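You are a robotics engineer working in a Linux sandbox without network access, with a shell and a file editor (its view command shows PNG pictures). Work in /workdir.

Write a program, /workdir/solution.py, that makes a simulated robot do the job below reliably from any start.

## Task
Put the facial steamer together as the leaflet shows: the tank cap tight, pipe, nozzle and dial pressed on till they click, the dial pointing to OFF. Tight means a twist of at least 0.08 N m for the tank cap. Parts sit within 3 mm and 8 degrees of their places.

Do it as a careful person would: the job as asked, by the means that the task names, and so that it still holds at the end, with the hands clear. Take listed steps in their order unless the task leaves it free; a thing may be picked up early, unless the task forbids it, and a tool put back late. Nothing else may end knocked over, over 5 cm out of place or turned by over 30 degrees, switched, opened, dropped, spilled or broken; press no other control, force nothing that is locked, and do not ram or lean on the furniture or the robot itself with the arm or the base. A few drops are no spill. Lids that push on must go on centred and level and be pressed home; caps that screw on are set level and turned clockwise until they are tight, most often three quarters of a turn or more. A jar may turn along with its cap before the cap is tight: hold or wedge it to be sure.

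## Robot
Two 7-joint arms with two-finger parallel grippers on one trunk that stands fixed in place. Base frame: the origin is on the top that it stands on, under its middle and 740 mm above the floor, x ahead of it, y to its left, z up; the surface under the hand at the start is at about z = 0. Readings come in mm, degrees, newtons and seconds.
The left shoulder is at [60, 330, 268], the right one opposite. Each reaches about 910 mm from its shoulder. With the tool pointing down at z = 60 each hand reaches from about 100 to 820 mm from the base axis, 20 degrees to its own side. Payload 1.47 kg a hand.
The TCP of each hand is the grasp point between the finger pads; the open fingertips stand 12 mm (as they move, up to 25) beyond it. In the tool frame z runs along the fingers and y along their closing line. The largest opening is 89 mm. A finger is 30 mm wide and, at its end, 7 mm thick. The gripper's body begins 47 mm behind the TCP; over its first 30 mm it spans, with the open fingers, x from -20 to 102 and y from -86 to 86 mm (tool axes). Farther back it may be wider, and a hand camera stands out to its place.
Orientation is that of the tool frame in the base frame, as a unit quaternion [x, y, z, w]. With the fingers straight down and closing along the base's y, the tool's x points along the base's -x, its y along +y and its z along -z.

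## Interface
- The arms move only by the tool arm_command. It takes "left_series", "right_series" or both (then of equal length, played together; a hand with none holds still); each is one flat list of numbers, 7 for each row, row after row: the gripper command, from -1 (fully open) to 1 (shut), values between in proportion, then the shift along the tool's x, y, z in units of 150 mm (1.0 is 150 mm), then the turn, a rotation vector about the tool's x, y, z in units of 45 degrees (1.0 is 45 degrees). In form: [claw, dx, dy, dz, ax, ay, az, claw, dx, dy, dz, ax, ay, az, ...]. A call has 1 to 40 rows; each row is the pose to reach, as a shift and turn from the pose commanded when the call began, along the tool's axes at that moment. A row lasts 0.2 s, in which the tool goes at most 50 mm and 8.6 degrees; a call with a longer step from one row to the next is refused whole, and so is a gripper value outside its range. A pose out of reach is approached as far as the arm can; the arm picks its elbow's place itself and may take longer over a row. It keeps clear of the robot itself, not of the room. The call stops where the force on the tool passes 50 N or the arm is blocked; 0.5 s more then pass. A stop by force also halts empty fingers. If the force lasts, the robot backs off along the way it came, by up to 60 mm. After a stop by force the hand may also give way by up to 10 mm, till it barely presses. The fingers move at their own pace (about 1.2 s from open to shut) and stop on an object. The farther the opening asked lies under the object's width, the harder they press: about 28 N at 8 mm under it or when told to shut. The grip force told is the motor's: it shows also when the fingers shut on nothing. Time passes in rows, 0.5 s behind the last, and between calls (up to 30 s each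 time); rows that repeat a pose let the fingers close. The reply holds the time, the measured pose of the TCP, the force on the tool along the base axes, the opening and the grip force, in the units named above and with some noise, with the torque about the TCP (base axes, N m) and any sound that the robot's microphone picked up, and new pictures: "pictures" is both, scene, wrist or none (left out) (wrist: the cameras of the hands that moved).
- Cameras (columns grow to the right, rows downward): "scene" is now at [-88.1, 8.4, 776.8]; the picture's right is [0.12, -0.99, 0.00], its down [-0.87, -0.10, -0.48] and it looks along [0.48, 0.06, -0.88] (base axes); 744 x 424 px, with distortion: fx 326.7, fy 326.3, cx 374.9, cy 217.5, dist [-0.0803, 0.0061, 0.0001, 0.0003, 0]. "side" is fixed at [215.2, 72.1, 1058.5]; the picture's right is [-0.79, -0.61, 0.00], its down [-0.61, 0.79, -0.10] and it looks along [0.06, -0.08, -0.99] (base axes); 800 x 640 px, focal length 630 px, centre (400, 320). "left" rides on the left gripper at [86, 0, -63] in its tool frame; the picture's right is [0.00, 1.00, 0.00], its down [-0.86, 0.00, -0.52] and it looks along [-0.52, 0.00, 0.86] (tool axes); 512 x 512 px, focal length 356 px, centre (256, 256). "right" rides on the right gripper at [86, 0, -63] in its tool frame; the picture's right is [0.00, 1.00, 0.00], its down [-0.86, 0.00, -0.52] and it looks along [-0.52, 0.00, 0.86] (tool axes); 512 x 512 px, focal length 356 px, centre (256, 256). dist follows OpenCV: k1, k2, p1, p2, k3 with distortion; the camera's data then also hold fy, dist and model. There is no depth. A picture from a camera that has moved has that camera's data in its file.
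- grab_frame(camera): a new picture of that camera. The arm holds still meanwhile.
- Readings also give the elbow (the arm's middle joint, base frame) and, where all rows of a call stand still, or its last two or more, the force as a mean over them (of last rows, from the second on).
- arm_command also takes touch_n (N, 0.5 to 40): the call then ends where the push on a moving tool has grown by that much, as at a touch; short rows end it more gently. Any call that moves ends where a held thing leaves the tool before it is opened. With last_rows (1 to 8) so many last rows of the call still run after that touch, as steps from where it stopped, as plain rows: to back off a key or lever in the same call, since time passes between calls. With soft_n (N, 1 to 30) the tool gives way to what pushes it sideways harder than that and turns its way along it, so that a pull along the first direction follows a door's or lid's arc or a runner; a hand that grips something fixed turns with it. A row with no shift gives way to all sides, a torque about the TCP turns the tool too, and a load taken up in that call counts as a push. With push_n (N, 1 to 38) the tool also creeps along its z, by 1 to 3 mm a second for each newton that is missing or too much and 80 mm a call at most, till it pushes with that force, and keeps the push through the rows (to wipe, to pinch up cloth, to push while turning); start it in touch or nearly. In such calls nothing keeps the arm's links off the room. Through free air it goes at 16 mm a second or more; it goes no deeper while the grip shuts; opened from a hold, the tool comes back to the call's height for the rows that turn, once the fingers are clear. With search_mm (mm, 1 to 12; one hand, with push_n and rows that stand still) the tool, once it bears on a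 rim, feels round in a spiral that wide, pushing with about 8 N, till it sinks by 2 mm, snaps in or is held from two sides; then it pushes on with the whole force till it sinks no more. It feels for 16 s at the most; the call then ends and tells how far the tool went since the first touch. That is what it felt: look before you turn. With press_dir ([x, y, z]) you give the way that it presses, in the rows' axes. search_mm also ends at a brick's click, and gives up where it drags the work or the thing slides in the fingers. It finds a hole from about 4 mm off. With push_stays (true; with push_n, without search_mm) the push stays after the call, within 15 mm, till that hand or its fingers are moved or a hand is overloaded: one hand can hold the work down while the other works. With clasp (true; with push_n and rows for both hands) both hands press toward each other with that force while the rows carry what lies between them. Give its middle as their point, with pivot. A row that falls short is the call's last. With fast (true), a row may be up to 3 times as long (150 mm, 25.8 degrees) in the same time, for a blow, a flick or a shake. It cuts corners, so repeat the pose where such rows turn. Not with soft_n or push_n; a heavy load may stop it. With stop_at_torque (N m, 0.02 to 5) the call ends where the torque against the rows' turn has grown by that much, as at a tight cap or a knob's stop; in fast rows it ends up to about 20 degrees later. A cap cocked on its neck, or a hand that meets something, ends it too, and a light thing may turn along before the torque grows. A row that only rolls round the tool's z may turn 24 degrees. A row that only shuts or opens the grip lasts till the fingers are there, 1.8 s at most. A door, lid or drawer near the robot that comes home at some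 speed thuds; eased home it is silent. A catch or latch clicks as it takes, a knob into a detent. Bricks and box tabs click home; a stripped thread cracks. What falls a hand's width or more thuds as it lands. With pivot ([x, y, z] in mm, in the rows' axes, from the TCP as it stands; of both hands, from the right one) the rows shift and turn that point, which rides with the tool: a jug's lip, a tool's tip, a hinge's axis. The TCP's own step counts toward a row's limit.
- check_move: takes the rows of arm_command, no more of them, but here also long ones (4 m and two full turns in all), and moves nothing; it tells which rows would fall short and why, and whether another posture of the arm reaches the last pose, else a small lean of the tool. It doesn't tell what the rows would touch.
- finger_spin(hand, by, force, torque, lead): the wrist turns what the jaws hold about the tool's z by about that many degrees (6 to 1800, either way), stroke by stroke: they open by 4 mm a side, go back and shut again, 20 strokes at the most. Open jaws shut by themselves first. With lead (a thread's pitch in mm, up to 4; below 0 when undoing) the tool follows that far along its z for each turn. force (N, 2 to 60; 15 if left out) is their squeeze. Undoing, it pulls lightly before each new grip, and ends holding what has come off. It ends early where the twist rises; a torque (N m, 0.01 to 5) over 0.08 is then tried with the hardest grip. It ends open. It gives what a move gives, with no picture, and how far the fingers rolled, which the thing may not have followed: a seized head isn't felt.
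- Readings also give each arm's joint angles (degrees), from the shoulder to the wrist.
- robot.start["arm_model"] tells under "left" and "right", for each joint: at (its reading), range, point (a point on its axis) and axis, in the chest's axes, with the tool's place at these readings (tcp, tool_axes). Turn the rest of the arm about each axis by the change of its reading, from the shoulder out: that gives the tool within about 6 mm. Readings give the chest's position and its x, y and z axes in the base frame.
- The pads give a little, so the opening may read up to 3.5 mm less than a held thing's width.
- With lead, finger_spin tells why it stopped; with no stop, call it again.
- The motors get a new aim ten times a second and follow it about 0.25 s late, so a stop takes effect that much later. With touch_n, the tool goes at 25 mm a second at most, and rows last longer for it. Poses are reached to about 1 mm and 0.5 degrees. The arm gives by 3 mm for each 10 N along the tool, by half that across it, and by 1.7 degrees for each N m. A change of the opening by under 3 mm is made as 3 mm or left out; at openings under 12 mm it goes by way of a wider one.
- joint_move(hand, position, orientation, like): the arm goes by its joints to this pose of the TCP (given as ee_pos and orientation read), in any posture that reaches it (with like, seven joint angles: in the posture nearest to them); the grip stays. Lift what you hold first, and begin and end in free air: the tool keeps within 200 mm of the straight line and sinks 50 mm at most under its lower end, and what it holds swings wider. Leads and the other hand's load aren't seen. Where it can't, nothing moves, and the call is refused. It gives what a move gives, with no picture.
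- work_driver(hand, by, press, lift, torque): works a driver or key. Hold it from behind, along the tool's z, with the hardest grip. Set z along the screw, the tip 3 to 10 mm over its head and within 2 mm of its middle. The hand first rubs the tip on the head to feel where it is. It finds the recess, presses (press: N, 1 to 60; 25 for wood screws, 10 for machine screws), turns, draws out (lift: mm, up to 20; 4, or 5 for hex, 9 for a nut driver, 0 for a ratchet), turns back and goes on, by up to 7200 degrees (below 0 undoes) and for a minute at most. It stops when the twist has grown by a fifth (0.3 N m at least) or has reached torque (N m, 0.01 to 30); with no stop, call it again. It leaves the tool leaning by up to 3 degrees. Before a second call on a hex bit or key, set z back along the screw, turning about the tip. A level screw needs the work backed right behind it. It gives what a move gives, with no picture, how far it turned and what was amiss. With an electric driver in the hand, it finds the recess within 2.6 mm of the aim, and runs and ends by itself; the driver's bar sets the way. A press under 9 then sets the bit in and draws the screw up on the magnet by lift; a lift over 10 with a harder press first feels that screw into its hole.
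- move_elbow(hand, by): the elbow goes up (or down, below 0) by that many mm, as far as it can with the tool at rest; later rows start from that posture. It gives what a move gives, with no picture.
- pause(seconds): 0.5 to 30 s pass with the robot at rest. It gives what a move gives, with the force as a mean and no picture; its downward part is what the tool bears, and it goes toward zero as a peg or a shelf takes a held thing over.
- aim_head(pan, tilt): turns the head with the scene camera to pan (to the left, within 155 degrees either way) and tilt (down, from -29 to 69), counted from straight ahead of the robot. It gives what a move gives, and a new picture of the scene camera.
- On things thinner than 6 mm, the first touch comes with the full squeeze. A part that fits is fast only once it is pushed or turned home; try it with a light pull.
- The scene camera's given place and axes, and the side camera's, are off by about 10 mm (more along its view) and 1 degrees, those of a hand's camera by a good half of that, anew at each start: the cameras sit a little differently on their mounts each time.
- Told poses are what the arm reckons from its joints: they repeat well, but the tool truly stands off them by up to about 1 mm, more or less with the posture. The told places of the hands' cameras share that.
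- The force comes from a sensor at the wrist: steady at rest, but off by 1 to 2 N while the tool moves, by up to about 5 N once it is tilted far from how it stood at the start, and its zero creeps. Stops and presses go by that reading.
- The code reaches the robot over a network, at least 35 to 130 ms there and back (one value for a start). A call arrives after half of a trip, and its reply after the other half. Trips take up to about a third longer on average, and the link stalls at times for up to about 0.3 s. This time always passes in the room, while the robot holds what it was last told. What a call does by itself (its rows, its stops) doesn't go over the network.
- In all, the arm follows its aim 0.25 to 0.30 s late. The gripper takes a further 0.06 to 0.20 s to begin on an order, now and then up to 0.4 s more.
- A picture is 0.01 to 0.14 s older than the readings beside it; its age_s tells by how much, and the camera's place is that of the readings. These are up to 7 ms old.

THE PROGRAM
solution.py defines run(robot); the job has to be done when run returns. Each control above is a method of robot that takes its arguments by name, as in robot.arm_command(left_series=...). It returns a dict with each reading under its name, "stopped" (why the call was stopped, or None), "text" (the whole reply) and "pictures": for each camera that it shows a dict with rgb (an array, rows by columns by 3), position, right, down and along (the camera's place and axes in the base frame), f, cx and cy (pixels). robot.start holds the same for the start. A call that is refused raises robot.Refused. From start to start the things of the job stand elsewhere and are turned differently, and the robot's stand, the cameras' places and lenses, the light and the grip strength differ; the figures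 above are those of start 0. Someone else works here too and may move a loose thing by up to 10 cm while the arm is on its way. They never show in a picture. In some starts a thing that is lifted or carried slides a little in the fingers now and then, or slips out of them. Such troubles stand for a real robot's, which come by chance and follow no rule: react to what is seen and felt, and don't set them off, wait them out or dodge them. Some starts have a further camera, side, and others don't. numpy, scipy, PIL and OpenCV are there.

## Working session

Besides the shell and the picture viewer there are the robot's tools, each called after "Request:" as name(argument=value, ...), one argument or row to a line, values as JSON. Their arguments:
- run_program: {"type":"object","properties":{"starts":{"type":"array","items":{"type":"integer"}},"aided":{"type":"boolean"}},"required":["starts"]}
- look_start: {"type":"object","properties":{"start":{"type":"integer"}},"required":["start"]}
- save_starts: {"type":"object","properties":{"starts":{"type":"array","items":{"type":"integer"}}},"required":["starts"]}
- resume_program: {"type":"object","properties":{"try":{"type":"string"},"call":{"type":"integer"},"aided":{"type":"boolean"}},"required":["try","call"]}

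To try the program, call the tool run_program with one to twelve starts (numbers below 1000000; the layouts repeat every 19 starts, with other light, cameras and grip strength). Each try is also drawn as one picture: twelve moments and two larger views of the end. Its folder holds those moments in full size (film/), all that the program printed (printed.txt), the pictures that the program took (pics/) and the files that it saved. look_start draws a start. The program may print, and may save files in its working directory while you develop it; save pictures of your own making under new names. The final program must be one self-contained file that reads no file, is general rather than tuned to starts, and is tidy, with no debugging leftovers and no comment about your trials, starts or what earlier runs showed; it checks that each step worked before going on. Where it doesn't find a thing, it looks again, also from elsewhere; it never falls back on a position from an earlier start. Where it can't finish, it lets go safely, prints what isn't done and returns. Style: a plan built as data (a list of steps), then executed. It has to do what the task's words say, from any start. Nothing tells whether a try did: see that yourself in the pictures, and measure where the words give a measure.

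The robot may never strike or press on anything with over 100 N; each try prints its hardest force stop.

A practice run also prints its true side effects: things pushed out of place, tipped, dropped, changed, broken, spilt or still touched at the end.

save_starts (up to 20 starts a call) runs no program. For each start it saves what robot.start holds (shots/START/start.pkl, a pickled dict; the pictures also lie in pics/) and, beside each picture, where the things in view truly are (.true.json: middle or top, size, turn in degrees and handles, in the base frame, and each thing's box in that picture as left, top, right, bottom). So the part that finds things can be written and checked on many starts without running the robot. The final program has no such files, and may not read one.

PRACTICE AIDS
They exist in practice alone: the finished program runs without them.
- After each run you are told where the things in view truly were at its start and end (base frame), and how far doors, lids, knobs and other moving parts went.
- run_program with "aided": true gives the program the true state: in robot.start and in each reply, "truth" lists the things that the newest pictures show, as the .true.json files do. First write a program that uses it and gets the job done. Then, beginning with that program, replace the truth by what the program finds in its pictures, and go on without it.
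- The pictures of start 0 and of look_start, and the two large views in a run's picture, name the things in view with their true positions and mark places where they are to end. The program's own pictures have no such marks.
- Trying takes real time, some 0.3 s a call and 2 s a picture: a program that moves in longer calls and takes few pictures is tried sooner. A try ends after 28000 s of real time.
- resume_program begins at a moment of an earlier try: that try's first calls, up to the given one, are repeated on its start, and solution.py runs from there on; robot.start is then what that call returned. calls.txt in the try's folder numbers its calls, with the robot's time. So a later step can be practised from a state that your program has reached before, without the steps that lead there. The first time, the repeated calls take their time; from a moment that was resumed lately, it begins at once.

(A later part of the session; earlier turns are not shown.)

```bash
cd /workdir && cat src/f_find.py
```

```text
# ----------------------------------------------------------------------------
# Finding the body, and setting the cameras true by it
# ----------------------------------------------------------------------------

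ASTRAY = 130.0                          # how far from its last place a thing is looked for first
CLEAR, SURE, LIKELY = 0.75, 0.6, 0.48   # the support that needs no second look, that finds, and that confirms a thing
HEAD_AIMS = ((0, 63), (0, 63), (-30, 63), (30, 63), (0, 45))
WORK_AREA = (280, -60)
CALIBRATION_VIEWS = (  # the TCP's height, the wrist's angle, and how far to the side of the body the camera looks
    (175, -80, 35), (175, 80, -35), (130, 0, 45), (130, 0, -45))


def best(sightings, support, shown=0.55):
    """The sighting with the most evidence, of those with enough support that show enough of the thing."""
    return max((s for s in sightings if s.support >= support and s.shown >= shown),
               key=lambda s: s.evidence, default=None)


def on_table(where):
    return upright(*where[:2, 3], 0, bearing(where[:, 0]))


def scan_body(bench, view, reach, sweep, lifts=(0,), slack=(8, 8, 1, 0, 0, 5)):
    """The body within reach and sweep of its last pose; where the camera is not yet true it may seem lifted."""
    thing = Thing("assembly", BODY.model + bench.assembly(bench.mounted), 60, BODY.height)
    rests = [rest for lift in lifts for rest in turns(upright(0, 0, lift, bearing(bench.body[:, 0])), sweep, 3, 72)]
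    guesses = scan(view, thing, rests, patch(bench.body[:3, 3], reach, BODY.grain), BODY.grain)
    return best([refine([view], thing.model, guess, [], slack, 6) for guess in guesses], SURE, 0.4)


def see_body(bench, view):
    """Brings the body's pose up to date; tells whether the hand can go on as planned."""
    last = on_table(bench.body)
    found = refine([view], BODY.model + bench.assembly(bench.mounted), last, [], (2, 2, 0.2, 0, 0, 2), 6)
    if found.shown < 0.15:
        return True
    if found.support < CLEAR:
        found = best(filter(None, [found, scan_body(bench, view, 20, 20)]), LIKELY, 0)
    if found is None:
        refind_body(bench)
        return False
    bench.body = found.pose
    return alike(last, found.pose, 4, 4)


def refind_body(bench):
    for height, wrist in ((230, 0), (LOOKOUT, 0), (LOOKOUT, 80), (LOOKOUT, -80)):
        view = bench.overlook(bench.body[:3, 3] + UP * DECK, height, wrist)
        found = view and scan_body(bench, view, ASTRAY + 20, 120)
        if found:
            bench.body = found.pose
            return
    raise Trouble("the body is not to be seen")


def shot_of_body(bench, height, wrist, aside, reach, sweep):
    """One of the shots that solve_mount takes; None if the hand does not get there or does not see the body."""
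    hand = bench.hand
    goals = [hand.overlooking(bench.body[:3, 3] + UP * DECK, height + rise, wrist) @ pose((0, aside, 0))
             for rise in (0, 40) if height + rise <= LOOKOUT]
    goal = next((goal for goal in goals if bench.leeway(goal) > 0 and hand.reaches(hand.path([goal], 4))), None)
    if goal is None:
        return None
    hand.opening = FULL_OPENING
    hand.move(goal)
    view = hand.look()
    found = scan_body(bench, view, reach, sweep, (-12, 0, 12), (10, 10, 10, 1, 1, 5))
    if found is None:
        return None
    bench.body = on_table(found.pose)
    hand.white = hand.white * colour_cast(view, found.pose)
    return view, hand.wrist, found.pose


def colour_cast(view, body):
    """The colour that the body's white deck has in a view."""
    colour = np.linalg.solve(CHANNELS, view.colour(apply(body, patch((0, 0), 60, 5) + UP * DECK)))
    return colour / colour.mean()


def calibrate(bench, hand):
    """Finds how a hand's camera sits on its wrist, from views of the body all round."""
    bench.use(hand)
    for wrist in (0, 0, 60, -60):
        hand.rise(LOOKOUT)
        shots = [shot_of_body(bench, LOOKOUT, wrist, 0, ASTRAY + 20, 90)]
        if shots[0]:
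            shots += [shot_of_body(bench, *view, 30, 16) for view in CALIBRATION_VIEWS]
        shots = [shot for shot in shots if shot]
        if len(shots) >= 4:
            mount, body, support = solve_mount(shots, hand.mount)
            if support > SURE:
                hand.mount, hand.calibrated, bench.body = mount, True, body
                return


def head_view(bench, pan, tilt):
    picture = bench.robot.aim_head(pan=pan, tilt=tilt)["pictures"]["scene"]
    return View(picture, told_camera(picture))


def find_leaflet(bench):
    """The pose of the leaflet behind the body; if it is not to be seen, as near a one as leaves room to work."""
    behind = bench.body[:3, 3] + (280, 0, 0)
    for tilt in (55, 45):
        view = head_view(bench, bearing(behind), tilt)
        guesses = scan(view, LEAFLET, turns(spun(-90), 70, LEAFLET.grain, 250), patch(behind, 220, 8), LEAFLET.grain)
        found = best([refine([view], LEAFLET.model, guess, [], (20, 20, 0, 0, 0, 10), 6) for guess in guesses], LIKELY)
        if found:
            return found.pose
    return upright(*behind - (60, 0, 0), -90)


def body_guesses(bench):
    """Poses at which the head camera makes out the body, the likeliest of each picture first."""
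    spots = patch(WORK_AREA, 420, 5)
    spots = spots[np.abs(spots[:, 0] - WORK_AREA[0]) < 200]
    for pan, tilt in HEAD_AIMS:
        view = head_view(bench, pan, tilt)
        sightings = [refine([view], BODY.model, guess, [], (20, 20, 10, 0, 0, 10))
                     for guess in scan(view, BODY, turns(ORIGIN, 360, 9, 110), spots, 5)]
        yield from ranked([(-s.support, on_table(s.pose)) for s in sightings if s.support > LIKELY], 2)
        park_both(bench)


def park_both(bench, _=None):
    for hand in bench.hands:
        bench.park(hand)


def find_body(bench, _):
    """Finds the body, and sets the camera of each hand that is near enough to work on it."""
    for guess in body_guesses(bench):
        bench.body, bench.workspace = guess, Box(*guess[:3, 3] + WORKSPACE)
        park_both(bench)
        bench.leaflet = find_leaflet(bench)
        near = [hand for hand in bench.hands if span(guess[:, 3], hand.base) < 510]
        for hand in near:
            calibrate(bench, hand)
        if any(hand.calibrated for hand in near):
            return
    raise Trouble("the body is not to be seen")


# ----------------------------------------------------------------------------
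# Finding the loose things
# ----------------------------------------------------------------------------

CROSS = np.array([(0, 0, 0), (1, 0, 0), (-1, 0, 0), (0, 1, 0), (0, -1, 0)]) / 3  # in a part's widths
SEATED_SLACK = (1, 1, 1, 4, 4)


def scan_tray(bench, view, centre):
    guesses = scan(view, TRAY, turns(ORIGIN, TRAY.period, TRAY.grain, 110), patch(centre, 200, TRAY.grain), TRAY.grain)
    found = best([refine([view], TRAY.model, guess, placed(BODY.model, bench.body), (20, 20, 0, 0, 0, 10), 6)
                  for guess in guesses if gap(guess, bench.body) > 120], LIKELY)
    if found:
        bench.trays = [tray for tray in bench.trays if gap(tray, found.pose) > 150] + [found.pose]
    return found


def fit_part(bench, views, part, guess):
    """The part's pose near a guess; it has no support where the colour is wrong or something else stands."""
    slack = (5, 5, 2 * (len(views) > 1), 0, 0, 20 if part.period else 0)
    if lies(guess):
        slack = (5, 5, 3, 6, 6, 15)
    elif bench.in_seat(part, guess):
        slack = SEATED_SLACK + slack[5:]
    found = refine(views, part.model, guess, bench.scene(), slack)
    cross = apply(found.pose, part.middle) + CROSS * part.width
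    if bench.occupied(part, found.pose) or not any(view.tinted(cross, part.tints) for view in views):
        found.support = 0.0
    return found


def scan_part(bench, view, part, centre, reach, falls=()):
    """Sightings of a part within reach of a point, upright or fallen in one of these ways."""
    guesses = []
    for tilt, roll in ((0, 0), *falls):
        rest = part.resting(tilt, roll)
        step = part.grain * (1.4 if lies(rest) else 1)
        spots = bench.grounded(patch(centre, reach, step))
        middles = spots + apply(rest, part.middle)
        open_to_view = cast(placed(LEAFLET.model, bench.leaflet), view.eye, middles - view.eye)[0] > 1
        spots = spots[open_to_view & view.tinted(middles[:, None] + CROSS * part.width, part.tints)]
        rests = turns(rest, 360, step, part.height / 2) if lies(rest) else turns(rest, part.period, step, 24)
        guesses += scan(view, part, rests, spots, step)
    return [fit_part(bench, [view], part, guess) for guess in guesses]


def study(bench, part, guesses):
    """Looks from three sides for a part at or near guesses that lie at one place; tells whether it is there."""
    middle, height = apply(guesses[0], part.middle), max(part.top(guesses[0]) + 60, 150)
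    views = [view for wrist in (-80, 0, 80) if (view := bench.overlook(middle, height, wrist))]

    def best_fit(poses, support):
        poses = poses + [part.upended(where) for where in poses if not part.reversible]
        return best([fit_part(bench, views, part, where) for where in poses], support) if views else None

    found = best_fit(guesses, LIKELY)
    if found is None or found.support < CLEAR:
        sightings = [sighting for view in views for sighting in scan_part(bench, view, part, middle, 45, part.falls)]
        nearby = best_fit(ranked([(-s.evidence, s.pose) for s in sightings if s.support > LIKELY], 4), SURE)
        found = best(filter(None, (found, nearby)), LIKELY)
    if found:
        note(bench, views[-1], part, fit_part(bench, views, part, found.pose).pose)
    return found is not None


def note(bench, view, part, where):
    """Records a loose part's pose. The dial keeps the yaw that it had until its mark is read anew."""
    if part is DIAL and stands(where):
        where = upright(*where[:3, 3], bearing(bench.loose.get(DIAL, where)[:, 0]))
        marked = read_mark(view, where)
        where = where if marked is None else marked
    bench.loose[part] = where


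def track(bench, view, part):
    """Brings a loose part's pose up to date; tells whether it is found, or is out of the view's sight."""
    last = bench.loose[part]
    there = fit_part(bench, [view], part, last)
    if there.shown < 0.5 or (not stands(last) and there.support > LIKELY):
        return True
    found = (best([there], SURE, 0) or best(scan_part(bench, view, part, last[:3, 3], ASTRAY), SURE)
             or best([there], LIKELY, 0))
    if found:
        note(bench, view, part, found.pose)
    return found is not None


def track_round(bench, view, part):
    """Tracks a part and its neighbours; tells whether all stand where they stood. Forgets the part if it is gone."""
    known = {other: where for other, where in bench.loose.items() if gap(where, bench.loose[part]) < 200}
    if part not in [other for other in PARTS if other in known and track(bench, view, other)]:
        del bench.loose[part]
        return False
    stayed = all(alike(where, bench.loose[other], 5, 12 if other is part else 360) for other, where in known.items())
    if not stayed:
        scan_tray(bench, view, bench.loose[part][:3, 3])
    return stayed


def find_parts(bench, _):
    """Looks for a tray on either side of the body and for the parts in them, and then for any part still missing."""
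    places = [bench.body[:3, 3] * LEVEL + (0, side * 290, 0) for side in (bench.hand.outward, -bench.hand.outward)]
    for wrist, place in product((0, 80, -80), places):
        view = bench.overlook(place, LOOKOUT, wrist) if bench.missing() else None
        tray = view and scan_tray(bench, view, place)
        view = tray and bench.overlook(tray.pose[:3, 3], 220, wrist)
        for part in bench.missing() if view else ():
            neutral = part.tints <= {"white", "dark"}
            found = best(scan_part(bench, view, part, tray.pose[:3, 3], 140), CLEAR if neutral else SURE)
            if found:
                note(bench, view, part, found.pose)
    for part in bench.missing():
        hunt(bench, part)


def hunt(bench, part):
    """Looks all over the table for a part that may have fallen, first under the hand."""
    seat, here, tried = SEATS[part], bench.hand.tool[:3, 3] * LEVEL, []
    grid = [bench.body[:3, 3] * LEVEL + (x, y, 0) for x in (-80, 120) for y in range(-460, 461, 230)]
    for wrist, point in product((0, 90, -90), [here] + sorted(grid, key=lambda point: span(point, here))):
        view = bench.overlook(point, LOOKOUT, wrist)
        if view is None:
            continue
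        sightings = scan_part(bench, view, part, point, 220, part.falls)
        sightings += [fit_part(bench, [view], part, bench.body @ seat.pose(foot))
                      for foot in np.arange(seat.foot, seat.mouth + 1, 4.0)]
        guesses = ranked([(-s.support, s.pose) for s in sightings if s.support > LIKELY and s.shown > 0.4], 6)
        middles = [apply(guess, part.middle) for guess in guesses]
        for middle in middles:
            if all(span(middle, other) > 20 for other in tried):
                tried.append(middle)
                if study(bench, part, list(compress(guesses, [span(middle, other) < 30 for other in middles]))):
                    return
    raise Trouble(f"the {part.name} is not to be seen")
```

```bash
cd /workdir && cat src/g_take.py
```

```text
# ----------------------------------------------------------------------------
# Making room at the body
# ----------------------------------------------------------------------------

EASE = 16.5                 # the most that a grip on the dial should cost at its seat
SLIDE, SWIVEL = 42.0, 24.0  # so little that the body is still in its place
SHIFTS = {0: 0.0, SLIDE: 1.0, 2 * SLIDE: 12.0}  # each with its cost; the long one is a last resort
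RIM_WIDTH = 63.0


def awkwardness(bench, body):
    """What the best grip on the dial would cost at its seat, were the body at this pose with all else on it."""
    trial, home = copy(bench), body @ SEATS[DIAL].pose()
    trial.body, trial.loose, trial.mounted = body, {}, {part: seat.pose() for part, seat in SEATS.items()}
    options = ranked([(cost, (cost, grip)) for cost, grip in seat_grips(trial, DIAL)], 6)
    return next((cost for cost, grip in options if trial.can_reach(home @ grip)), math.inf)


def roomier(bench):
    """A free pose of the body at which the dial is easier to set on; None if none is needed or there is none."""
    options = [(awkwardness(bench, bench.body), None)]
    if options[0][0] <= EASE:
        return None
    stood, relief = on_table(bench.body) if bench.stood is None else bench.stood, Relief(bench.scene(BODY))
    for (shift, effort), swivel in product(SHIFTS.items(), (0, -SWIVEL, SWIVEL)):
        for angle in range(-90, 91, 30) if shift else [0]:
            goal = shifted(stood @ spun(swivel), shift * heading(angle))
            if relief.room(apply(raised(goal, 2), BODY.skin)) > 4:
                options.append((effort + abs(swivel) / SWIVEL + awkwardness(bench, goal), goal))
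    return min(options, key=lambda option: option[0])[1]


def drag_body(bench, goal):
    """Draws the body toward a pose by the rim of its well; it may lag, as the rim turns a little between the pads."""
    hand = bench.hand
    before, after = (Approach(bench, hand_skin(RIM_WIDTH + FINGER_ROOM), without=gone) for gone in ([], [BODY]))
    grips = [pose(WELL) @ straddling(DECK + 4, yaw, 0, RIM_WIDTH) for yaw in range(0, 360, 15)]
    tool = before.cheapest([(after.cost(goal @ grip), bench.body @ grip) for grip in grips])
    if tool is None:
        return
    grip, hand.opening = inverse(bench.body) @ tool, RIM_WIDTH + FINGER_ROOM
    bench.fly(tool)
    if not see_body(bench, hand.look()):
        raise Trouble("the body has been moved")
    hand.lower(on_table(bench.body) @ grip)
    bench.stood = on_table(bench.body) if bench.stood is None else bench.stood
    hand.set_opening(RIM_WIDTH - SQUEEZE)
    if abs(hand.width - RIM_WIDTH) < 4:
        hand.play(hand.route(hand.aim, goal @ grip), touch_n=15)
    bench.body = on_table(hand.tool @ inverse(grip))
    hand.let_go()
    hand.move(raised(hand.tool, 90))
    see_body(bench, hand.look())


def make_room(bench, _):
    """Slides the body a little if the robot stands so near that the dial could hardly be set on."""
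    next(bench.hands_for(bench.loose.get(DIAL, bench.body)[:3, 3], bench.body[:3, 3]), None)
    goal = roomier(bench)
    for _ in range(4):
        if goal is not None and not alike(bench.body, goal, 6, 4):
            drag_body(bench, goal)


# ----------------------------------------------------------------------------
# Picking a part up and putting it down
# ----------------------------------------------------------------------------

PINCH_LEANS = (0, -15, 15, -30, 30, -37, 37, -45, 45, 53, 60)
SPOTS = [(x, y, 0) for x in range(-130, 71, 40) for y in range(-360, 361, 40)]  # to put a part on; from the body
NEAREST = 125.0  # no part is put down nearer to the robot


def seat_approach(bench, part):
    seat = SEATS[part]
    return Approach(bench, hand_skin(part.width + RELEASE), seat.wrist, (part, *seat.onto))


def seated(bench, part, grip):
    """The tool's poses with which a part in this grip is home, each behind its cost."""
    home = bench.body @ SEATS[part].pose()
    if SEATS[part].aimed:
        return [(abs(spin), home @ spun(spin) @ grip) for spin in (0, -2, 2)]
    return [(0, home @ spun(spin) @ grip) for spin in part.yaws]


def seat_grips(bench, part):
    """The grips with which the hand at work has room to set a part on its seat, each behind its cost."""
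    seat, setting, options = SEATS[part], seat_approach(bench, part), []
    home = bench.body @ seat.pose()
    for lean in seat.leans:
        grips = [gripping(part, yaw, lean) for yaw in part.yaws]
        costs = [max(setting.cost(home @ spun(spin) @ grip) for spin in ((-4, 4) if seat.aimed else (0,)))
                 for grip in grips]
        options += zip(costs if seat.aimed else [min(costs)] * len(grips), grips)
    return [(cost, grip) for cost, grip in options if cost < math.inf and fits(part, grip)]


def come_over(bench, part, grip, opening):
    """Brings the open hand close over a loose part; tells whether all round it stands where it was thought to."""
    hand = bench.hand
    hand.opening = opening
    bench.fly(bench.loose[part] @ grip)
    if track_round(bench, hand.look(), part):
        goal = bench.loose[part] @ grip
        hand.lower(raised(goal, part.top(bench.loose[part]) + 18 - lowest_fingertip(goal, opening)))
        if track_round(bench, hand.look(), part):
            return True
    view = part in bench.loose and bench.overlook(bench.loose[part][:3, 3], 200)
    if view:
        track_round(bench, view, part)
    return False


def pick(bench, part, grip, girth, rest, room):
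    """Grips a loose part, unless things round it have moved; tells whether it did."""
    if not come_over(bench, part, grip, girth + room):
        return False
    hand, where = bench.hand, bench.loose.pop(part)
    hand.lower(where @ grip)
    hand.set_opening(girth - SQUEEZE)
    if abs(hand.width - girth) > 3:
        hand.let_go()
        raise Trouble(f"the fingers did not close on the {part.name}")
    held = inverse(hand.tool) @ where
    held[1, 3] -= apply(held, part.middle)[1]   # the jaws have centred it
    hand.load, hand.clicked = Load(part, held, hand.width, rest), False
    if not bench.in_seat(part, where) and hand.feel(-15, force=10, shift=5):
        hand.let_go()
        raise Trouble(f"the {part.name} sticks fast")
    return True


def see_held(hand, view):
    """Looks how the load has slid or swung between the pads; tells whether its axis has kept its bearing."""
    part, where = hand.load.part, hand.carried()
    slid = [raised(where, -slide) for slide in np.arange(0, part.height - part.grip, 0.75)]
    support = [Match(view, part.model, guess, reach=2.0).support() for guess in slid]
    if max(support) > max(0.4, max(support[:3]) + 0.12):
        where = slid[np.argmax(support)]

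    def fit(guess):
        return refine([view], part.model, guess, [], (2, 0.5, 2, 0, 4, 0), 5, spun(yaw_of(hand.tool)))

    found = fit(where)
    if found.support < SURE:
        pads = hand.tool @ pose((0, 0, fingertip(hand.width) - 6))
        guesses = [pads @ tipped(swing) @ inverse(pads) @ guess for guess in slid[::3] for swing in range(-60, 61, 10)]
        guesses = ranked([(-Match(view, part.model, guess, reach=6).clearness(), guess) for guess in guesses], 5)
        found = best(map(fit, guesses), found.support + 0.15, 0) or found
    swung = found.support > SURE and angle_between(where, found.pose) > 7
    drop = where[2, 3] - found.pose[2, 3]
    where = found.pose if swung else raised(where, -drop * (drop > 5))
    marked = read_mark(view, where) if part is DIAL else None
    hand.load.pose = inverse(hand.tool) @ (where if marked is None else marked)
    return not swung


def pinches(part, where, goal):
    """Grips across a part as it rests, each with its cost and the rest in which it puts the part down at goal tilt."""
    tilt, up, options = tilt_of(where), where[2, :3], []
    for sign, lean, height, clearance in product((1, -1), PINCH_LEANS, np.linspace(*part.flank, 5), (2, 12)):
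        before, after = part.resting(sign * tilt), part.resting(sign * goal)
        grip = pose(UP * height) @ tipped(180 + lean - sign * tilt) @ pose((0, 0, 8 - fingertip(part.width)))
        grip = off_floor(off_floor(grip, part.width, before, clearance), part.width, after, 2)
        if (min(PINCH_LEANS) <= lean + sign * (goal - tilt) <= max(PINCH_LEANS)
                and apply(after @ grip, hand_skin(part.width + FINGER_ROOM))[:, 2].min() > 1):
            for yaw in [bearing(-sign * up)] if lies(where) else range(0, 360, 30):
                pinch = spun(yaw) @ grip
                length = purchase(part, pinch)
                if length >= 4 and fits(part, pinch):
                    options.append((30 / length + abs(height / part.height - 0.5), pinch, after @ spun(-yaw)))
    return options


def raising(part, where):
    """The pinches that turn a fallen part a quarter turn nearer to upright."""
    return [] if stands(where) else pinches(part, where, 0 if lies(where) else 90)


def end_pinches(part, where):
    """Grips on the ends of a short part that lies, in the same form."""
    rest = part.resting(tilt_of(where), 180 - bearing(where[2, :3]))
    return [(0, inverse(rest) @ straddling(2, yaw, lean, part.height), rest)
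            for yaw, lean in product((90, 270), (0, -20, 20, -40, 40)) if lies(where) and part.height < 40]


def next_grips(bench, part, rest):
    """The grips in which a part that is left in this rest would have to be taken; none if any will do."""
    if not stands(rest):
        return ranked([(cost, grip) for cost, grip, _ in raising(part, rest)], 16)
    needed = ranked(seat_grips(bench, part), 12) if SEATS[part].aimed else []
    return [grip for grip in needed if bench.can_reach(bench.body @ SEATS[part].pose() @ grip)]


def landing(bench, part, grip, girth, rest):
    """The tool's pose with which a part in this grip rests free, handy for what is next; None if none is in reach."""
    here = bench.loose.get(part, bench.hand.tool)[:3, 3] * LEVEL
    obstacles = skin_of(bench.scene(part), 12.0)
    obstacles = obstacles[obstacles[:, 2] > TRAY_FLOOR + 3]
    lifted = apply(inverse(rest @ grip) @ raised(rest, 3), part.skin)
    putting = Approach(bench, np.vstack([hand_skin(girth + RELEASE), lifted]), without=[part])
    taking = Approach(bench, hand_skin(part.width + FINGER_ROOM), without=[part])
    spots, places = bench.body[:3, 3] * LEVEL + SPOTS, []
    for spot in bench.grounded(np.vstack([here, spots[spots[:, 0] > NEAREST]])):
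        clearance = (np.linalg.norm((obstacles - spot) * LEVEL, axis=1) - 0.3 * obstacles[:, 2]).min()
        for yaw in range(0, 360, 30) if clearance > part.radius else ():
            where = upright(*spot, yaw) @ rest
            cost = 400 / (clearance + 10) + span(spot, here) / 80 + putting.cost(where @ grip)
            places.append((cost, (cost, where)))
    for later in (next_grips(bench, part, rest), [grip]):
        options = [(cost + taking.cost(where @ other), (where, other))
                   for cost, where in ranked(places, 200) for other in later]
        for where, other in ranked(options, 30):
            if putting.in_reach(where @ grip) and taking.in_reach(where @ other):
                return where @ grip
    return None


def put_down(bench):
    """Sets the load down on a free spot, by touch, and looks how it rests there."""
    hand, load = bench.hand, bench.hand.load
    see_held(hand, hand.look())
    goal = landing(bench, load.part, inverse(load.pose), load.width, load.rest)
    if goal is None:
        raise Trouble(f"there is no room to put the {load.part.name} down")
    bench.fly(goal)
    hand.lower(raised(goal, 40))
    hand.feel(44, force=2.5)
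    hand.let_go()
    hand.move(hand.tool @ pose((0, 0, -20)))
    bench.loose[load.part] = goal @ load.pose
    if not study(bench, load.part, [goal @ load.pose]):
        del bench.loose[load.part]


def rearrange(bench, part):
    """Puts a loose part down anew: a quarter turn nearer to upright if that can be done, or else at a handier place."""
    where = bench.loose[part]
    ways = [(part.width, raising(part, where)), (part.width, pinches(part, where, tilt_of(where))),
            (part.height, end_pinches(part, where))]
    for room, (girth, grips) in product((FINGER_ROOM, TIGHT_ROOM), ways):
        for _ in bench.hands_for(where[:3, 3]) if grips else ():
            taking = Approach(bench, hand_skin(girth + room), without=[part])
            options = [(own + taking.cost(where @ grip), (grip, rest)) for own, grip, rest in grips]
            reached = (option for option in ranked(options, 40) if taking.in_reach(where @ option[0]))
            for grip, rest in islice(reached, 4):
                if landing(bench, part, grip, girth, rest) is not None:
                    if pick(bench, part, grip, girth, rest, room):
                        put_down(bench)
                    return
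    if not study(bench, part, [where]):
        del bench.loose[part]
    raise Trouble(f"no hand can take the {part.name}")


def choose_grip(bench, part):
    """A grip with which a hand can both take a standing part and set it on its seat; None if there is none."""
    where, home = bench.loose[part], bench.body @ SEATS[part].pose()
    for _ in bench.hands_for(where[:3, 3], home[:3, 3], home[:3, 3]):
        taking = Approach(bench, hand_skin(part.width + FINGER_ROOM), without=[part])
        setting = seat_approach(bench, part)
        options = [(cost + taking.cost(where @ grip), grip) for cost, grip in seat_grips(bench, part)]
        for grip in ranked(options, 80):
            if setting.cheapest(seated(bench, part, grip)) is not None and taking.in_reach(where @ grip):
                return grip
    return None


def take(bench, part):
    """Takes a part in a grip with which it can be set on; finds it, stands it up or moves it first if need be."""
    for _ in range(8):
        if bench.hand.load:
            return
        if part not in bench.loose:
            hunt(bench, part)
        grip = choose_grip(bench, part) if stands(bench.loose[part]) else None
        if grip is None:
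            rearrange(bench, part)
        elif pick(bench, part, grip, part.width, ORIGIN, FINGER_ROOM):
            return
    raise Trouble(f"the {part.name} cannot be taken as it is needed")
```

```bash
cd /workdir && cat src/h_mount.py src/i_plan.py
```

```text
# ----------------------------------------------------------------------------
# Setting a part on and pressing it home
# ----------------------------------------------------------------------------

HOVER = 14.0
FEEL_RADII = 0.58 * np.sqrt(np.arange(18))  # of the points of a spiral round the place where a seat was seen
PRESSES = (6, 13, 20, 26, 32, 38)
AIM_TOLERANCE = 8.0


def see_seat(bench, view, part):
    """The pose of a part's seat, moved to where the parts that it goes on are seen."""
    seat = SEATS[part]
    if seat.onto:
        found = refine([view], bench.assembly(seat.onto), bench.body, bench.scene(), (1, 1, 0, 0, 0, 0), 3)
        if best([found], SURE, 0.3) and gap(found.pose, bench.body) < 3:
            return found.pose @ seat.pose()
    return bench.body @ seat.pose()


def checked_view(hand):
    """A view from a hand, in which its load still has its bearing."""
    view = hand.look()
    if not see_held(hand, view):
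        raise Trouble(f"the {hand.load.part.name} has swung round in the fingers")
    return view


def bring(bench, part):
    """Carries the held part to a little over its seat, in line with it."""
    hand, seat = bench.hand, SEATS[part]
    hover = max(seat.mouth, bench.top(seat.onto)) - seat.foot + HOVER
    for _ in range(4):
        goal = seat_approach(bench, part).cheapest(seated(bench, part, inverse(hand.load.pose)))
        if goal is None:
            raise Trouble(f"the hand cannot set the {part.name} on its seat")
        spin = inverse(bench.body @ seat.pose()) @ goal @ hand.load.pose
        bench.fly(goal)
        if see_body(bench, checked_view(hand)):
            hand.lower(raised(bench.body @ seat.pose() @ spin @ inverse(hand.load.pose), hover))
            view = checked_view(hand)
            if see_body(bench, view):
                hand.move(raised(see_seat(bench, view, part) @ spin @ inverse(hand.load.pose), hover - 5), within=1)
                return
    raise Trouble("the body does not stay where it is")


def straighten(bench, part):
    """Turns a part that is held in its seat until it is upright and points the right way."""
    hand, where = bench.hand, bench.hand.carried()
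    turn = turn_of(spun(bearing((bench.body if SEATS[part].aimed else where)[:, 0])) @ inverse(where))
    shares = np.linspace(0, 1, 4 + int(np.linalg.norm(turn) / 6))[1:]
    hand.play([nudged(where, np.r_[0, 0, 0, share * turn]) @ inverse(hand.load.pose) for share in shares], touch_n=15)


def foot_height(hand):
    return hand.carried()[2, 3]


def insert(bench, part):
    """Lowers the held part into its seat; where it meets the rim, it is lifted and tried a little to the side."""
    hand, seat, start = bench.hand, SEATS[part], bench.hand.aim
    for k, radius in enumerate(FEEL_RADII):
        if radius:
            hand.move(shifted(start, heading(137.5 * k) * radius + UP * (hand.tool[2, 3] + 3 - start[2, 3])))
        hand.feel(foot_height(hand) - seat.foot + 2, force=3)
        line = hand.tool
        hand.push(6, line)
        if foot_height(hand) < seat.mouth - 0.5:
            hand.push(seat.push, line)
        if foot_height(hand) < seat.mouth - 1.2:
            return
    raise Trouble(f"the {part.name} does not enter its seat")


def leave(bench, part):
    """Lets go of a part on its seat, and lifts the fingers over its top."""
    hand, seat = bench.hand, SEATS[part]
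    bench.mounted[part] = seat.pose(max(foot_height(hand), seat.foot))
    hand.let_go()
    hand.move(raised(hand.tool, part.height - part.grip + 18))


def set_on(bench, part):
    """Takes a part and leaves it on its seat, unless it stands there already."""
    if part not in bench.mounted:
        take(bench, part)
        (straighten if bench.in_seat(part, bench.hand.carried()) else bring)(bench, part)
        insert(bench, part)
        if part is CAP:
            turn_stroke(bench)
        leave(bench, part)


def see_aim(bench, part):
    """The pose in which a mounted part is seen; None if no view shows it."""
    for wrist in (bench.hand.wrist_angle(bench.hand.tool), 0, 90, -90):
        top = apply(bench.body @ bench.mounted[part], UP * part.height)
        view = bench.overlook(top, min(top[2] + 80, LOOKOUT), wrist)
        if view and see_body(bench, view):
            guesses = [bench.body @ bench.mounted[part] @ turn for turn in turns(ORIGIN, part.period, 3, 24)]
            slack = (*SEATED_SLACK, 15 if part.period else 0)
            found = best([refine([view], part.model, guess, bench.scene(), slack) for guess in guesses], SURE, 0.6)
            where = found and (read_mark(view, found.pose) if part is DIAL else found.pose)
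            if where is not None:
                return where
    return None


def check_aim(bench, part):
    """Looks whether a mounted part stands straight and points the right way; if not, and not yet fast, it is loose."""
    fast = part in bench.home or bench.hand.clicked
    where = see_aim(bench, part)
    if where is None:
        if fast:
            return
        del bench.mounted[part]
        raise Trouble(f"the {part.name} is not to be seen on its seat")
    off = angle_between(where, bench.body)
    if off > (AIM_TOLERANCE if fast else 0.7 * AIM_TOLERANCE):
        if not fast:
            del bench.mounted[part]
            bench.loose[part] = where
        raise Trouble(f"the {part.name} is {off:.0f} degrees off")


def strain(hand, tool):
    """The cost of pressing at this pose: a folded arm may be blocked, and one with a straight wrist may jolt."""
    return max(160 - hand.stretch(tool), 0) / 20 + max(33 - hand.kink(tool), 0) / 2


def press_home(bench, part):
    """Feels with the fingertips how high a mounted part stands, and presses it down until it is home."""
    hand, seat = bench.hand, SEATS[part]
    see_body(bench, hand.look())
    tools = [bench.body @ raised(bench.mounted[part], 2) @ pressing(part, yaw, lean)
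             for yaw in range(0, 360, 15) for lean in LEANS]
    line = Approach(bench, hand_skin(part.hollow), hand.wrist_angle(hand.tool)).cheapest(
        [(angle_between(tool, hand.tool) / 40 + strain(hand, tool), tool) for tool in tools])
    if line is None:
        raise Trouble(f"the hand cannot press on the {part.name}")
    level = line[2, 3] - 2 - (bench.mounted[part][2, 3] - seat.foot)
    hand.opening = part.hollow
    if gap(line, hand.tool) > 25 or angle_between(line, hand.tool) > 12:
        bench.fly(line)
    hand.set_opening(part.hollow)
    hand.lower(raised(line, 8), within=1)
    if not hand.feel(hand.aim[2, 3] - level + 4):
        del bench.mounted[part]
        raise Trouble(f"the {part.name} is not on its seat")
    for force in PRESSES:
        hand.push(force, line)
        proud = hand.tool[2, 3] - level
        if proud < 1.5 and (hand.clicked or not seat.clicks):
            bench.mounted[part] = seat.pose()
            bench.home.add(part)
            hand.move(raised(line, 16))
            return
    bench.mounted[part] = seat.pose(seat.foot + max(proud, 0))
    if part is not CAP and not hand.clicked:
        bench.loose[part] = bench.body @ bench.mounted.pop(part)
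    raise Trouble(f"the {part.name} does not go home")


# ----------------------------------------------------------------------------
# The tank's cap
# ----------------------------------------------------------------------------

PITCH = 3.0
SCREW_PUSH = 8.0
WEDGE_MOMENT = 0.6  # N m; tips the tank against its well so that it cannot turn along
TIGHT = 0.16        # N m; twice what is asked, as the wrist's reading is noisy


def twist_clockwise(hand, angle, step=20.0):
    count = math.ceil(angle / step)
    poses = [hand.aim @ spun(angle * (k + 1) / count) for k in range(count)]
    hand.play(poses + poses[-1:] * 2, push_n=SCREW_PUSH)


def turn_stroke(bench):
    """Turns the held cap as far as the wrist goes; tells whether it went down its thread all the way."""
    hand = bench.hand
    angle, before = max(hand.wrist_angle(hand.tool) + STROKE, 20), hand.tool[2, 3]
    while angle > 40 and not (bench.leeway(hand.aim @ spun(angle)) > 0
                              and hand.reaches([hand.aim @ spun(angle * k / 6) for k in range(1, 7)])):
        angle -= 20
    twist_clockwise(hand, angle)
    return before - hand.tool[2, 3] > 0.6 * PITCH * angle / 360


def regrip_cap(bench, wrist):
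    """Takes the mounted cap anew, with the wrist turned back; returns the force and torque read before it pushes."""
    hand = bench.hand
    see_body(bench, hand.look())
    cap = bench.body @ bench.mounted[CAP]
    approach = Approach(bench, hand_skin(CAP.width + FINGER_ROOM), wrist, (CAP, TANK))
    goal = approach.cheapest([(0, cap @ gripping(CAP, yaw, 0)) for yaw in CAP.yaws])
    if goal is None:
        raise Trouble("the hand cannot take the cap")
    hand.opening = CAP.width + FINGER_ROOM
    if gap(goal, hand.tool) > 25:
        bench.fly(goal)
    hand.lower(goal, within=1)
    hand.set_opening(CAP.width - SQUEEZE)
    if abs(hand.width - CAP.width) > 3:
        hand.let_go()
        del bench.mounted[CAP]
        raise Trouble("the cap is not on the tank")
    hand.load = Load(CAP, inverse(hand.tool) @ cap, hand.width, ORIGIN)
    zero = hand.force, hand.torque
    hand.push(SCREW_PUSH)
    return zero


def screw_down(bench, _):
    """Turns the cap, stroke by stroke, until it sinks no more."""
    for _ in range(6):
        regrip_cap(bench, STROKE)
        sank = turn_stroke(bench)
        leave(bench, CAP)
        if not sank:
            return


def tighten(bench, _):
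    """Wedges the tank in its well by tipping it, and turns the cap until the twist is enough."""
    hand = bench.hand
    force, torque = regrip_cap(bench, 90)
    foot = apply(bench.body, SEATS[TANK].pose()[:3, 3])
    axis = heading(bearing(bench.body[:3, 3] - foot) + 90)

    def wedged(angle):
        return pose(foot, axis * angle) @ pose(-foot) @ hand.aim

    def moment():
        return -(hand.torque - torque + np.cross(hand.tool[:3, 3] - foot, hand.force - force) / 1000) @ axis

    tip = 0
    while tip < 10 and moment() < WEDGE_MOMENT:
        hand.play([wedged(1)] * 4, push_n=SCREW_PUSH)
        tip += 1
    twist = turned = 0
    while twist < TIGHT and turned < 170:
        angle = 9 if twist < 0.09 else 4
        twist_clockwise(hand, angle, 5)
        twist, turned = -(hand.torque - torque) @ hand.tool[:3, 2], turned + angle
    hand.play([wedged(-tip * (k + 1) / 4) for k in range(4)])
    leave(bench, CAP)
    if twist < TIGHT:
        raise Trouble("the cap is not yet tight")


# ----------------------------------------------------------------------------
# The plan
# ----------------------------------------------------------------------------

@dataclass(frozen=True)
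class Step:
    aim: str
    part: Thing
    actions: tuple      # each is called with the bench and the part, and raises Trouble if it did not work


PLAN = [
    Step("find the body", BODY, (find_body,)),
    Step("find the parts", TRAY, (find_parts,)),
    Step("make room before the dial", BODY, (make_room,)),
    Step("put the filter in its seat", FILTER, (set_on, press_home)),
    Step("put the tank over the filter", TANK, (set_on, press_home)),
    Step("screw the cap tight", CAP, (set_on, screw_down, tighten, press_home)),
    Step("click the pipe into its socket", PIPE, (set_on, press_home)),
    Step("put the basket in the pipe", BASKET, (set_on, press_home)),
    Step("put the wick in the basket", WICK, (set_on, press_home)),
    Step("click the nozzle onto the pipe", NOZZLE, (set_on, check_aim, press_home)),
    Step("click the dial on", DIAL, (set_on, check_aim, press_home)),
    Step("see that the dial points to OFF", DIAL, (check_aim,)),
    Step("take the hands away", BODY, (park_both,)),
]
ATTEMPTS = 5


def back_off(bench, _):
    """After trouble: takes the hand up, waits for anything that fell to come to rest, and puts its load down."""
    hand = bench.hand
    if hand.load and (hand.load.part in bench.mounted or bench.in_seat(hand.load.part, hand.carried())):
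        leave(bench, hand.load.part)
    hand.unfold()
    hand.rise(bench.above(hand.tool)[2, 3])
    hand.rest(3)
    if hand.load:
        put_down(bench)


def let_go_safely(bench, _):
    """Lowers a load for which no place was found until it touches what is under it, and leaves it there."""
    if bench.hand.load:
        bench.hand.feel(bench.hand.tool[2, 3], force=3)
        bench.hand.let_go()


def attempt(bench, step):
    """Runs a step's actions in turn; tells whether they all worked."""
    try:
        for action in step.actions:
            action(bench, step.part)
    except (Trouble, bench.robot.Refused) as trouble:
        print(f"Trying to {step.aim}: {trouble}.")
        return False
    return True


BACK_OFF = Step("back off", BODY, (back_off,))
GIVE_UP = Step("let go and stand clear", BODY, (let_go_safely, park_both))


def carry_out(bench, step):
    for _ in range(ATTEMPTS):
        if attempt(bench, step):
            return True
        if not attempt(bench, BACK_OFF):
            attempt(bench, BACK_OFF)
    return False


def run(robot):
    bench = Bench(robot)
    for number, step in enumerate(PLAN):
        if not carry_out(bench, step):
            attempt(bench, GIVE_UP)
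            print("Not done: " + "; ".join(left.aim for left in PLAN[number:]) + ".")
            return
    print("The steamer is put together.")
```

```bash
cd /workdir && ls runs | tail -30; cat dev/h_twist.py; cat dev/p.sh; ls runs/056*; W=220 dev/p.sh $(ls runs | grep '^056_start') | tail -40
```

```text
047_start101
048_start101
049_start116
049_start117
049_start120
049_start121
049_start131
049_start139
050_start57
050_start58
051_start200
051_start201
051_start202
051_start203
051_start204
051_start205
051_start206
051_start207
051_start208
051_start209
051_start210
051_start211
052_start200
052_start202
052_start207
052_start208
053_start202
054_start208
055_start202
056_start208

def _HOOK(p):
    b=Bench(p); b.body=upright(228,-168,0,-102); h=b.hand=b.hands[1]
    print('before',h.joints,h.twisted()); b.use(h); print('after',h.joints,h.twisted(),h.tool[:3,3],h.elbow,h.stopped)
#!/bin/bash
# p.sh RUN_startN
grep -v "scan_part\|^ *$" /workdir/runs/$1/printed.txt | cut -c1-${W:-190}
calls.txt
film
film.png
log.pkl
printed.txt
solution.py
states.pkl
before [-99.8, -22.1, 172.8, 99.8, 176.5, -57.0, -104.1] True
1 t380 r use>park>move [198.1  67.3 295.6] yaw-180 j7 -106 F[ 0.2  0.3 -1.3] T[-0.04, 0.01, -0.01] w70.4  
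2 t382 r use>park>move [321.5 -27.4 295.4] yaw-189 j7 -119 F[ 0.2  0.4 -0.4] T[-0.05, 0.02, -0.01] w40.4  
3 t383 r use>park>move [ 375.9 -110.1  295.5] yaw-195 j7 -127 F[ 0.4 -0.2 -0.7] T[0.04, 0.04, 0.01] w40.4  
4 t384 r use>park>move [ 402.1 -179.   295.7] yaw-199 j7 -133 F[ 0.2  0.3 -0.6] T[-0.03, 0.02, -0.01] w40.4  
!! TROUBLE the right hand fell short
5 t390 r use>untwist [ 401.9 -179.2  295.3] yaw-199 j7 48 F[ 0.2  0.1 -0.5] T[0.0, 0.0, -0.01] w40.4  
after [28.1, -23.1, -1.2, 129.3, -5.7, 70.8, 48.0] False [ 401.9 -179.2  295.3] [   1.9 -362.   557.8] None
END calls 5 cpu 1
```

```bash
cd /workdir && cat dev/build.py dev/st.py dev/f.py
```

```text
"""build.py final | [until=N] [resume=RUN:step.action[:call]] [hook=file]"""
import sys,glob,pickle,ast
src=''.join(open(f).read() for f in sorted(glob.glob('/workdir/src/*.py')))
o=dict(a.split('=') for a in sys.argv[1:] if '=' in a)
if 'final' not in sys.argv:
    res=None
    if 'resume' in o:
        run,ij,*c=o['resume'].split(':'); i,j=map(int,ij.split('.'))
        st=pickle.load(open(glob.glob(f'/workdir/runs/{run}*/states.pkl')[0],'rb'))
        k=[k for k in st if k[:2]==(i,j) and (not c or k[2]==int(c[0]))][0]; res=(k[2],i,j,st[k]); print('resume at call',k[2])
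    src+='\n_RESUME=%r\n_UNTIL=%d\n_PAD=%d\n_HOOK=None\n'%(res,int(o.get('until',99)),int(o.get('pad',0)))+open('/workdir/dev/wrap.py').read()
    if 'hook' in o: src+=open(o['hook']).read()
ast.parse(src); open('/workdir/solution.py','w').write(src)
print(len(src.splitlines()),'lines')
# offline bench from a saved state
exec(open('/workdir/dev/v.py').read())
def unplain(v,b):
    k,x=v
    return {'thing':lambda:BY[x],'hand':lambda:b.hands[x=='right'],'array':lambda:np.array(x),'dict':lambda:{unplain(p,b):unplain(q,b) for p,q in x},'list':lambda:[unplain(p,b) for p in x],'set':lambda:{unplain(p,b) for p in x},'raw':lambda:x,'box':lambda:Box(*x),'load':lambda:Load(*[unplain(p,b) for p in x])}[k]()
def bench_at(run,i,j,call=None):
    st=pickle.load(open(glob.glob(f'/workdir/runs/{run}*/states.pkl')[0],'rb'))
    k=[k for k in st if isinstance(k,tuple) and k[:2]==(i,j) and (call is None or k[2]==call)][0]
    b=Bench.__new__(Bench); b.hands=[Hand.__new__(Hand),Hand.__new__(Hand)]
    for o,d in zip((b,*b.hands),st[k]):
        for kk,v in d.items(): setattr(o,kk,unplain(v,b))
    for h in b.hands: h.__dict__.setdefault("blocked",[])
    return b
def why(ap,tool):
    h=ap.hand; w,s=h.wrist_angle(tool),h.stretch(tool)
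    if abs(w)>WRIST_LIMIT: return 'wrist'
    if not FOLDED<s<STRETCHED: return 's%.0f'%s
    r=ap.relief.room(apply(tool,ap.skin))
    if not r: return 'room'
    l=ap.bench.leeway(tool)
    if l<=0: return 'l%.0f'%l
    return '%.0f/%.0f'%(ap.cost(tool),r)
"""f.py RUN call[:part[:k]] ... : draws the fits made after these calls"""
import sys
UPTO='f'
exec(open('/workdir/dev/v.py').read())
L,F=load(sys.argv[1]); ims=[]
for a in sys.argv[2:]:
    n,*rest=a.split(':'); n=int(n)
    fs=[f for f in F if f[0]==n and (not rest or f[1]==rest[0]) and f[1]]
    if len(rest)>1: fs=[fs[int(rest[1])]]
    for f in fs[-6:] if len(rest)<2 else fs:
        m=max(k for k in L if k<=n and L[k][2].get('pictures'))
        v=view_of(L,m,f[3][-1],f[11])
        ims.append(label(crop(v,BY[f[1]].model,f[7],size=320),'%d %s %s %.2f/%.2f'%(n,f[1],f[2][-2:][0],f[8],f[9])))
    m=max(k for k in L if k<=n and L[k][2].get('pictures'))
    ims.append(label(cv2.resize(np.clip(255*(pic_of(L[m][2])['rgb'][::-1,::-1,::-1]/255)**.7,0,255).astype(np.uint8),(320,320),interpolation=cv2.INTER_AREA),str(m)))
sheet(ims,4)
```

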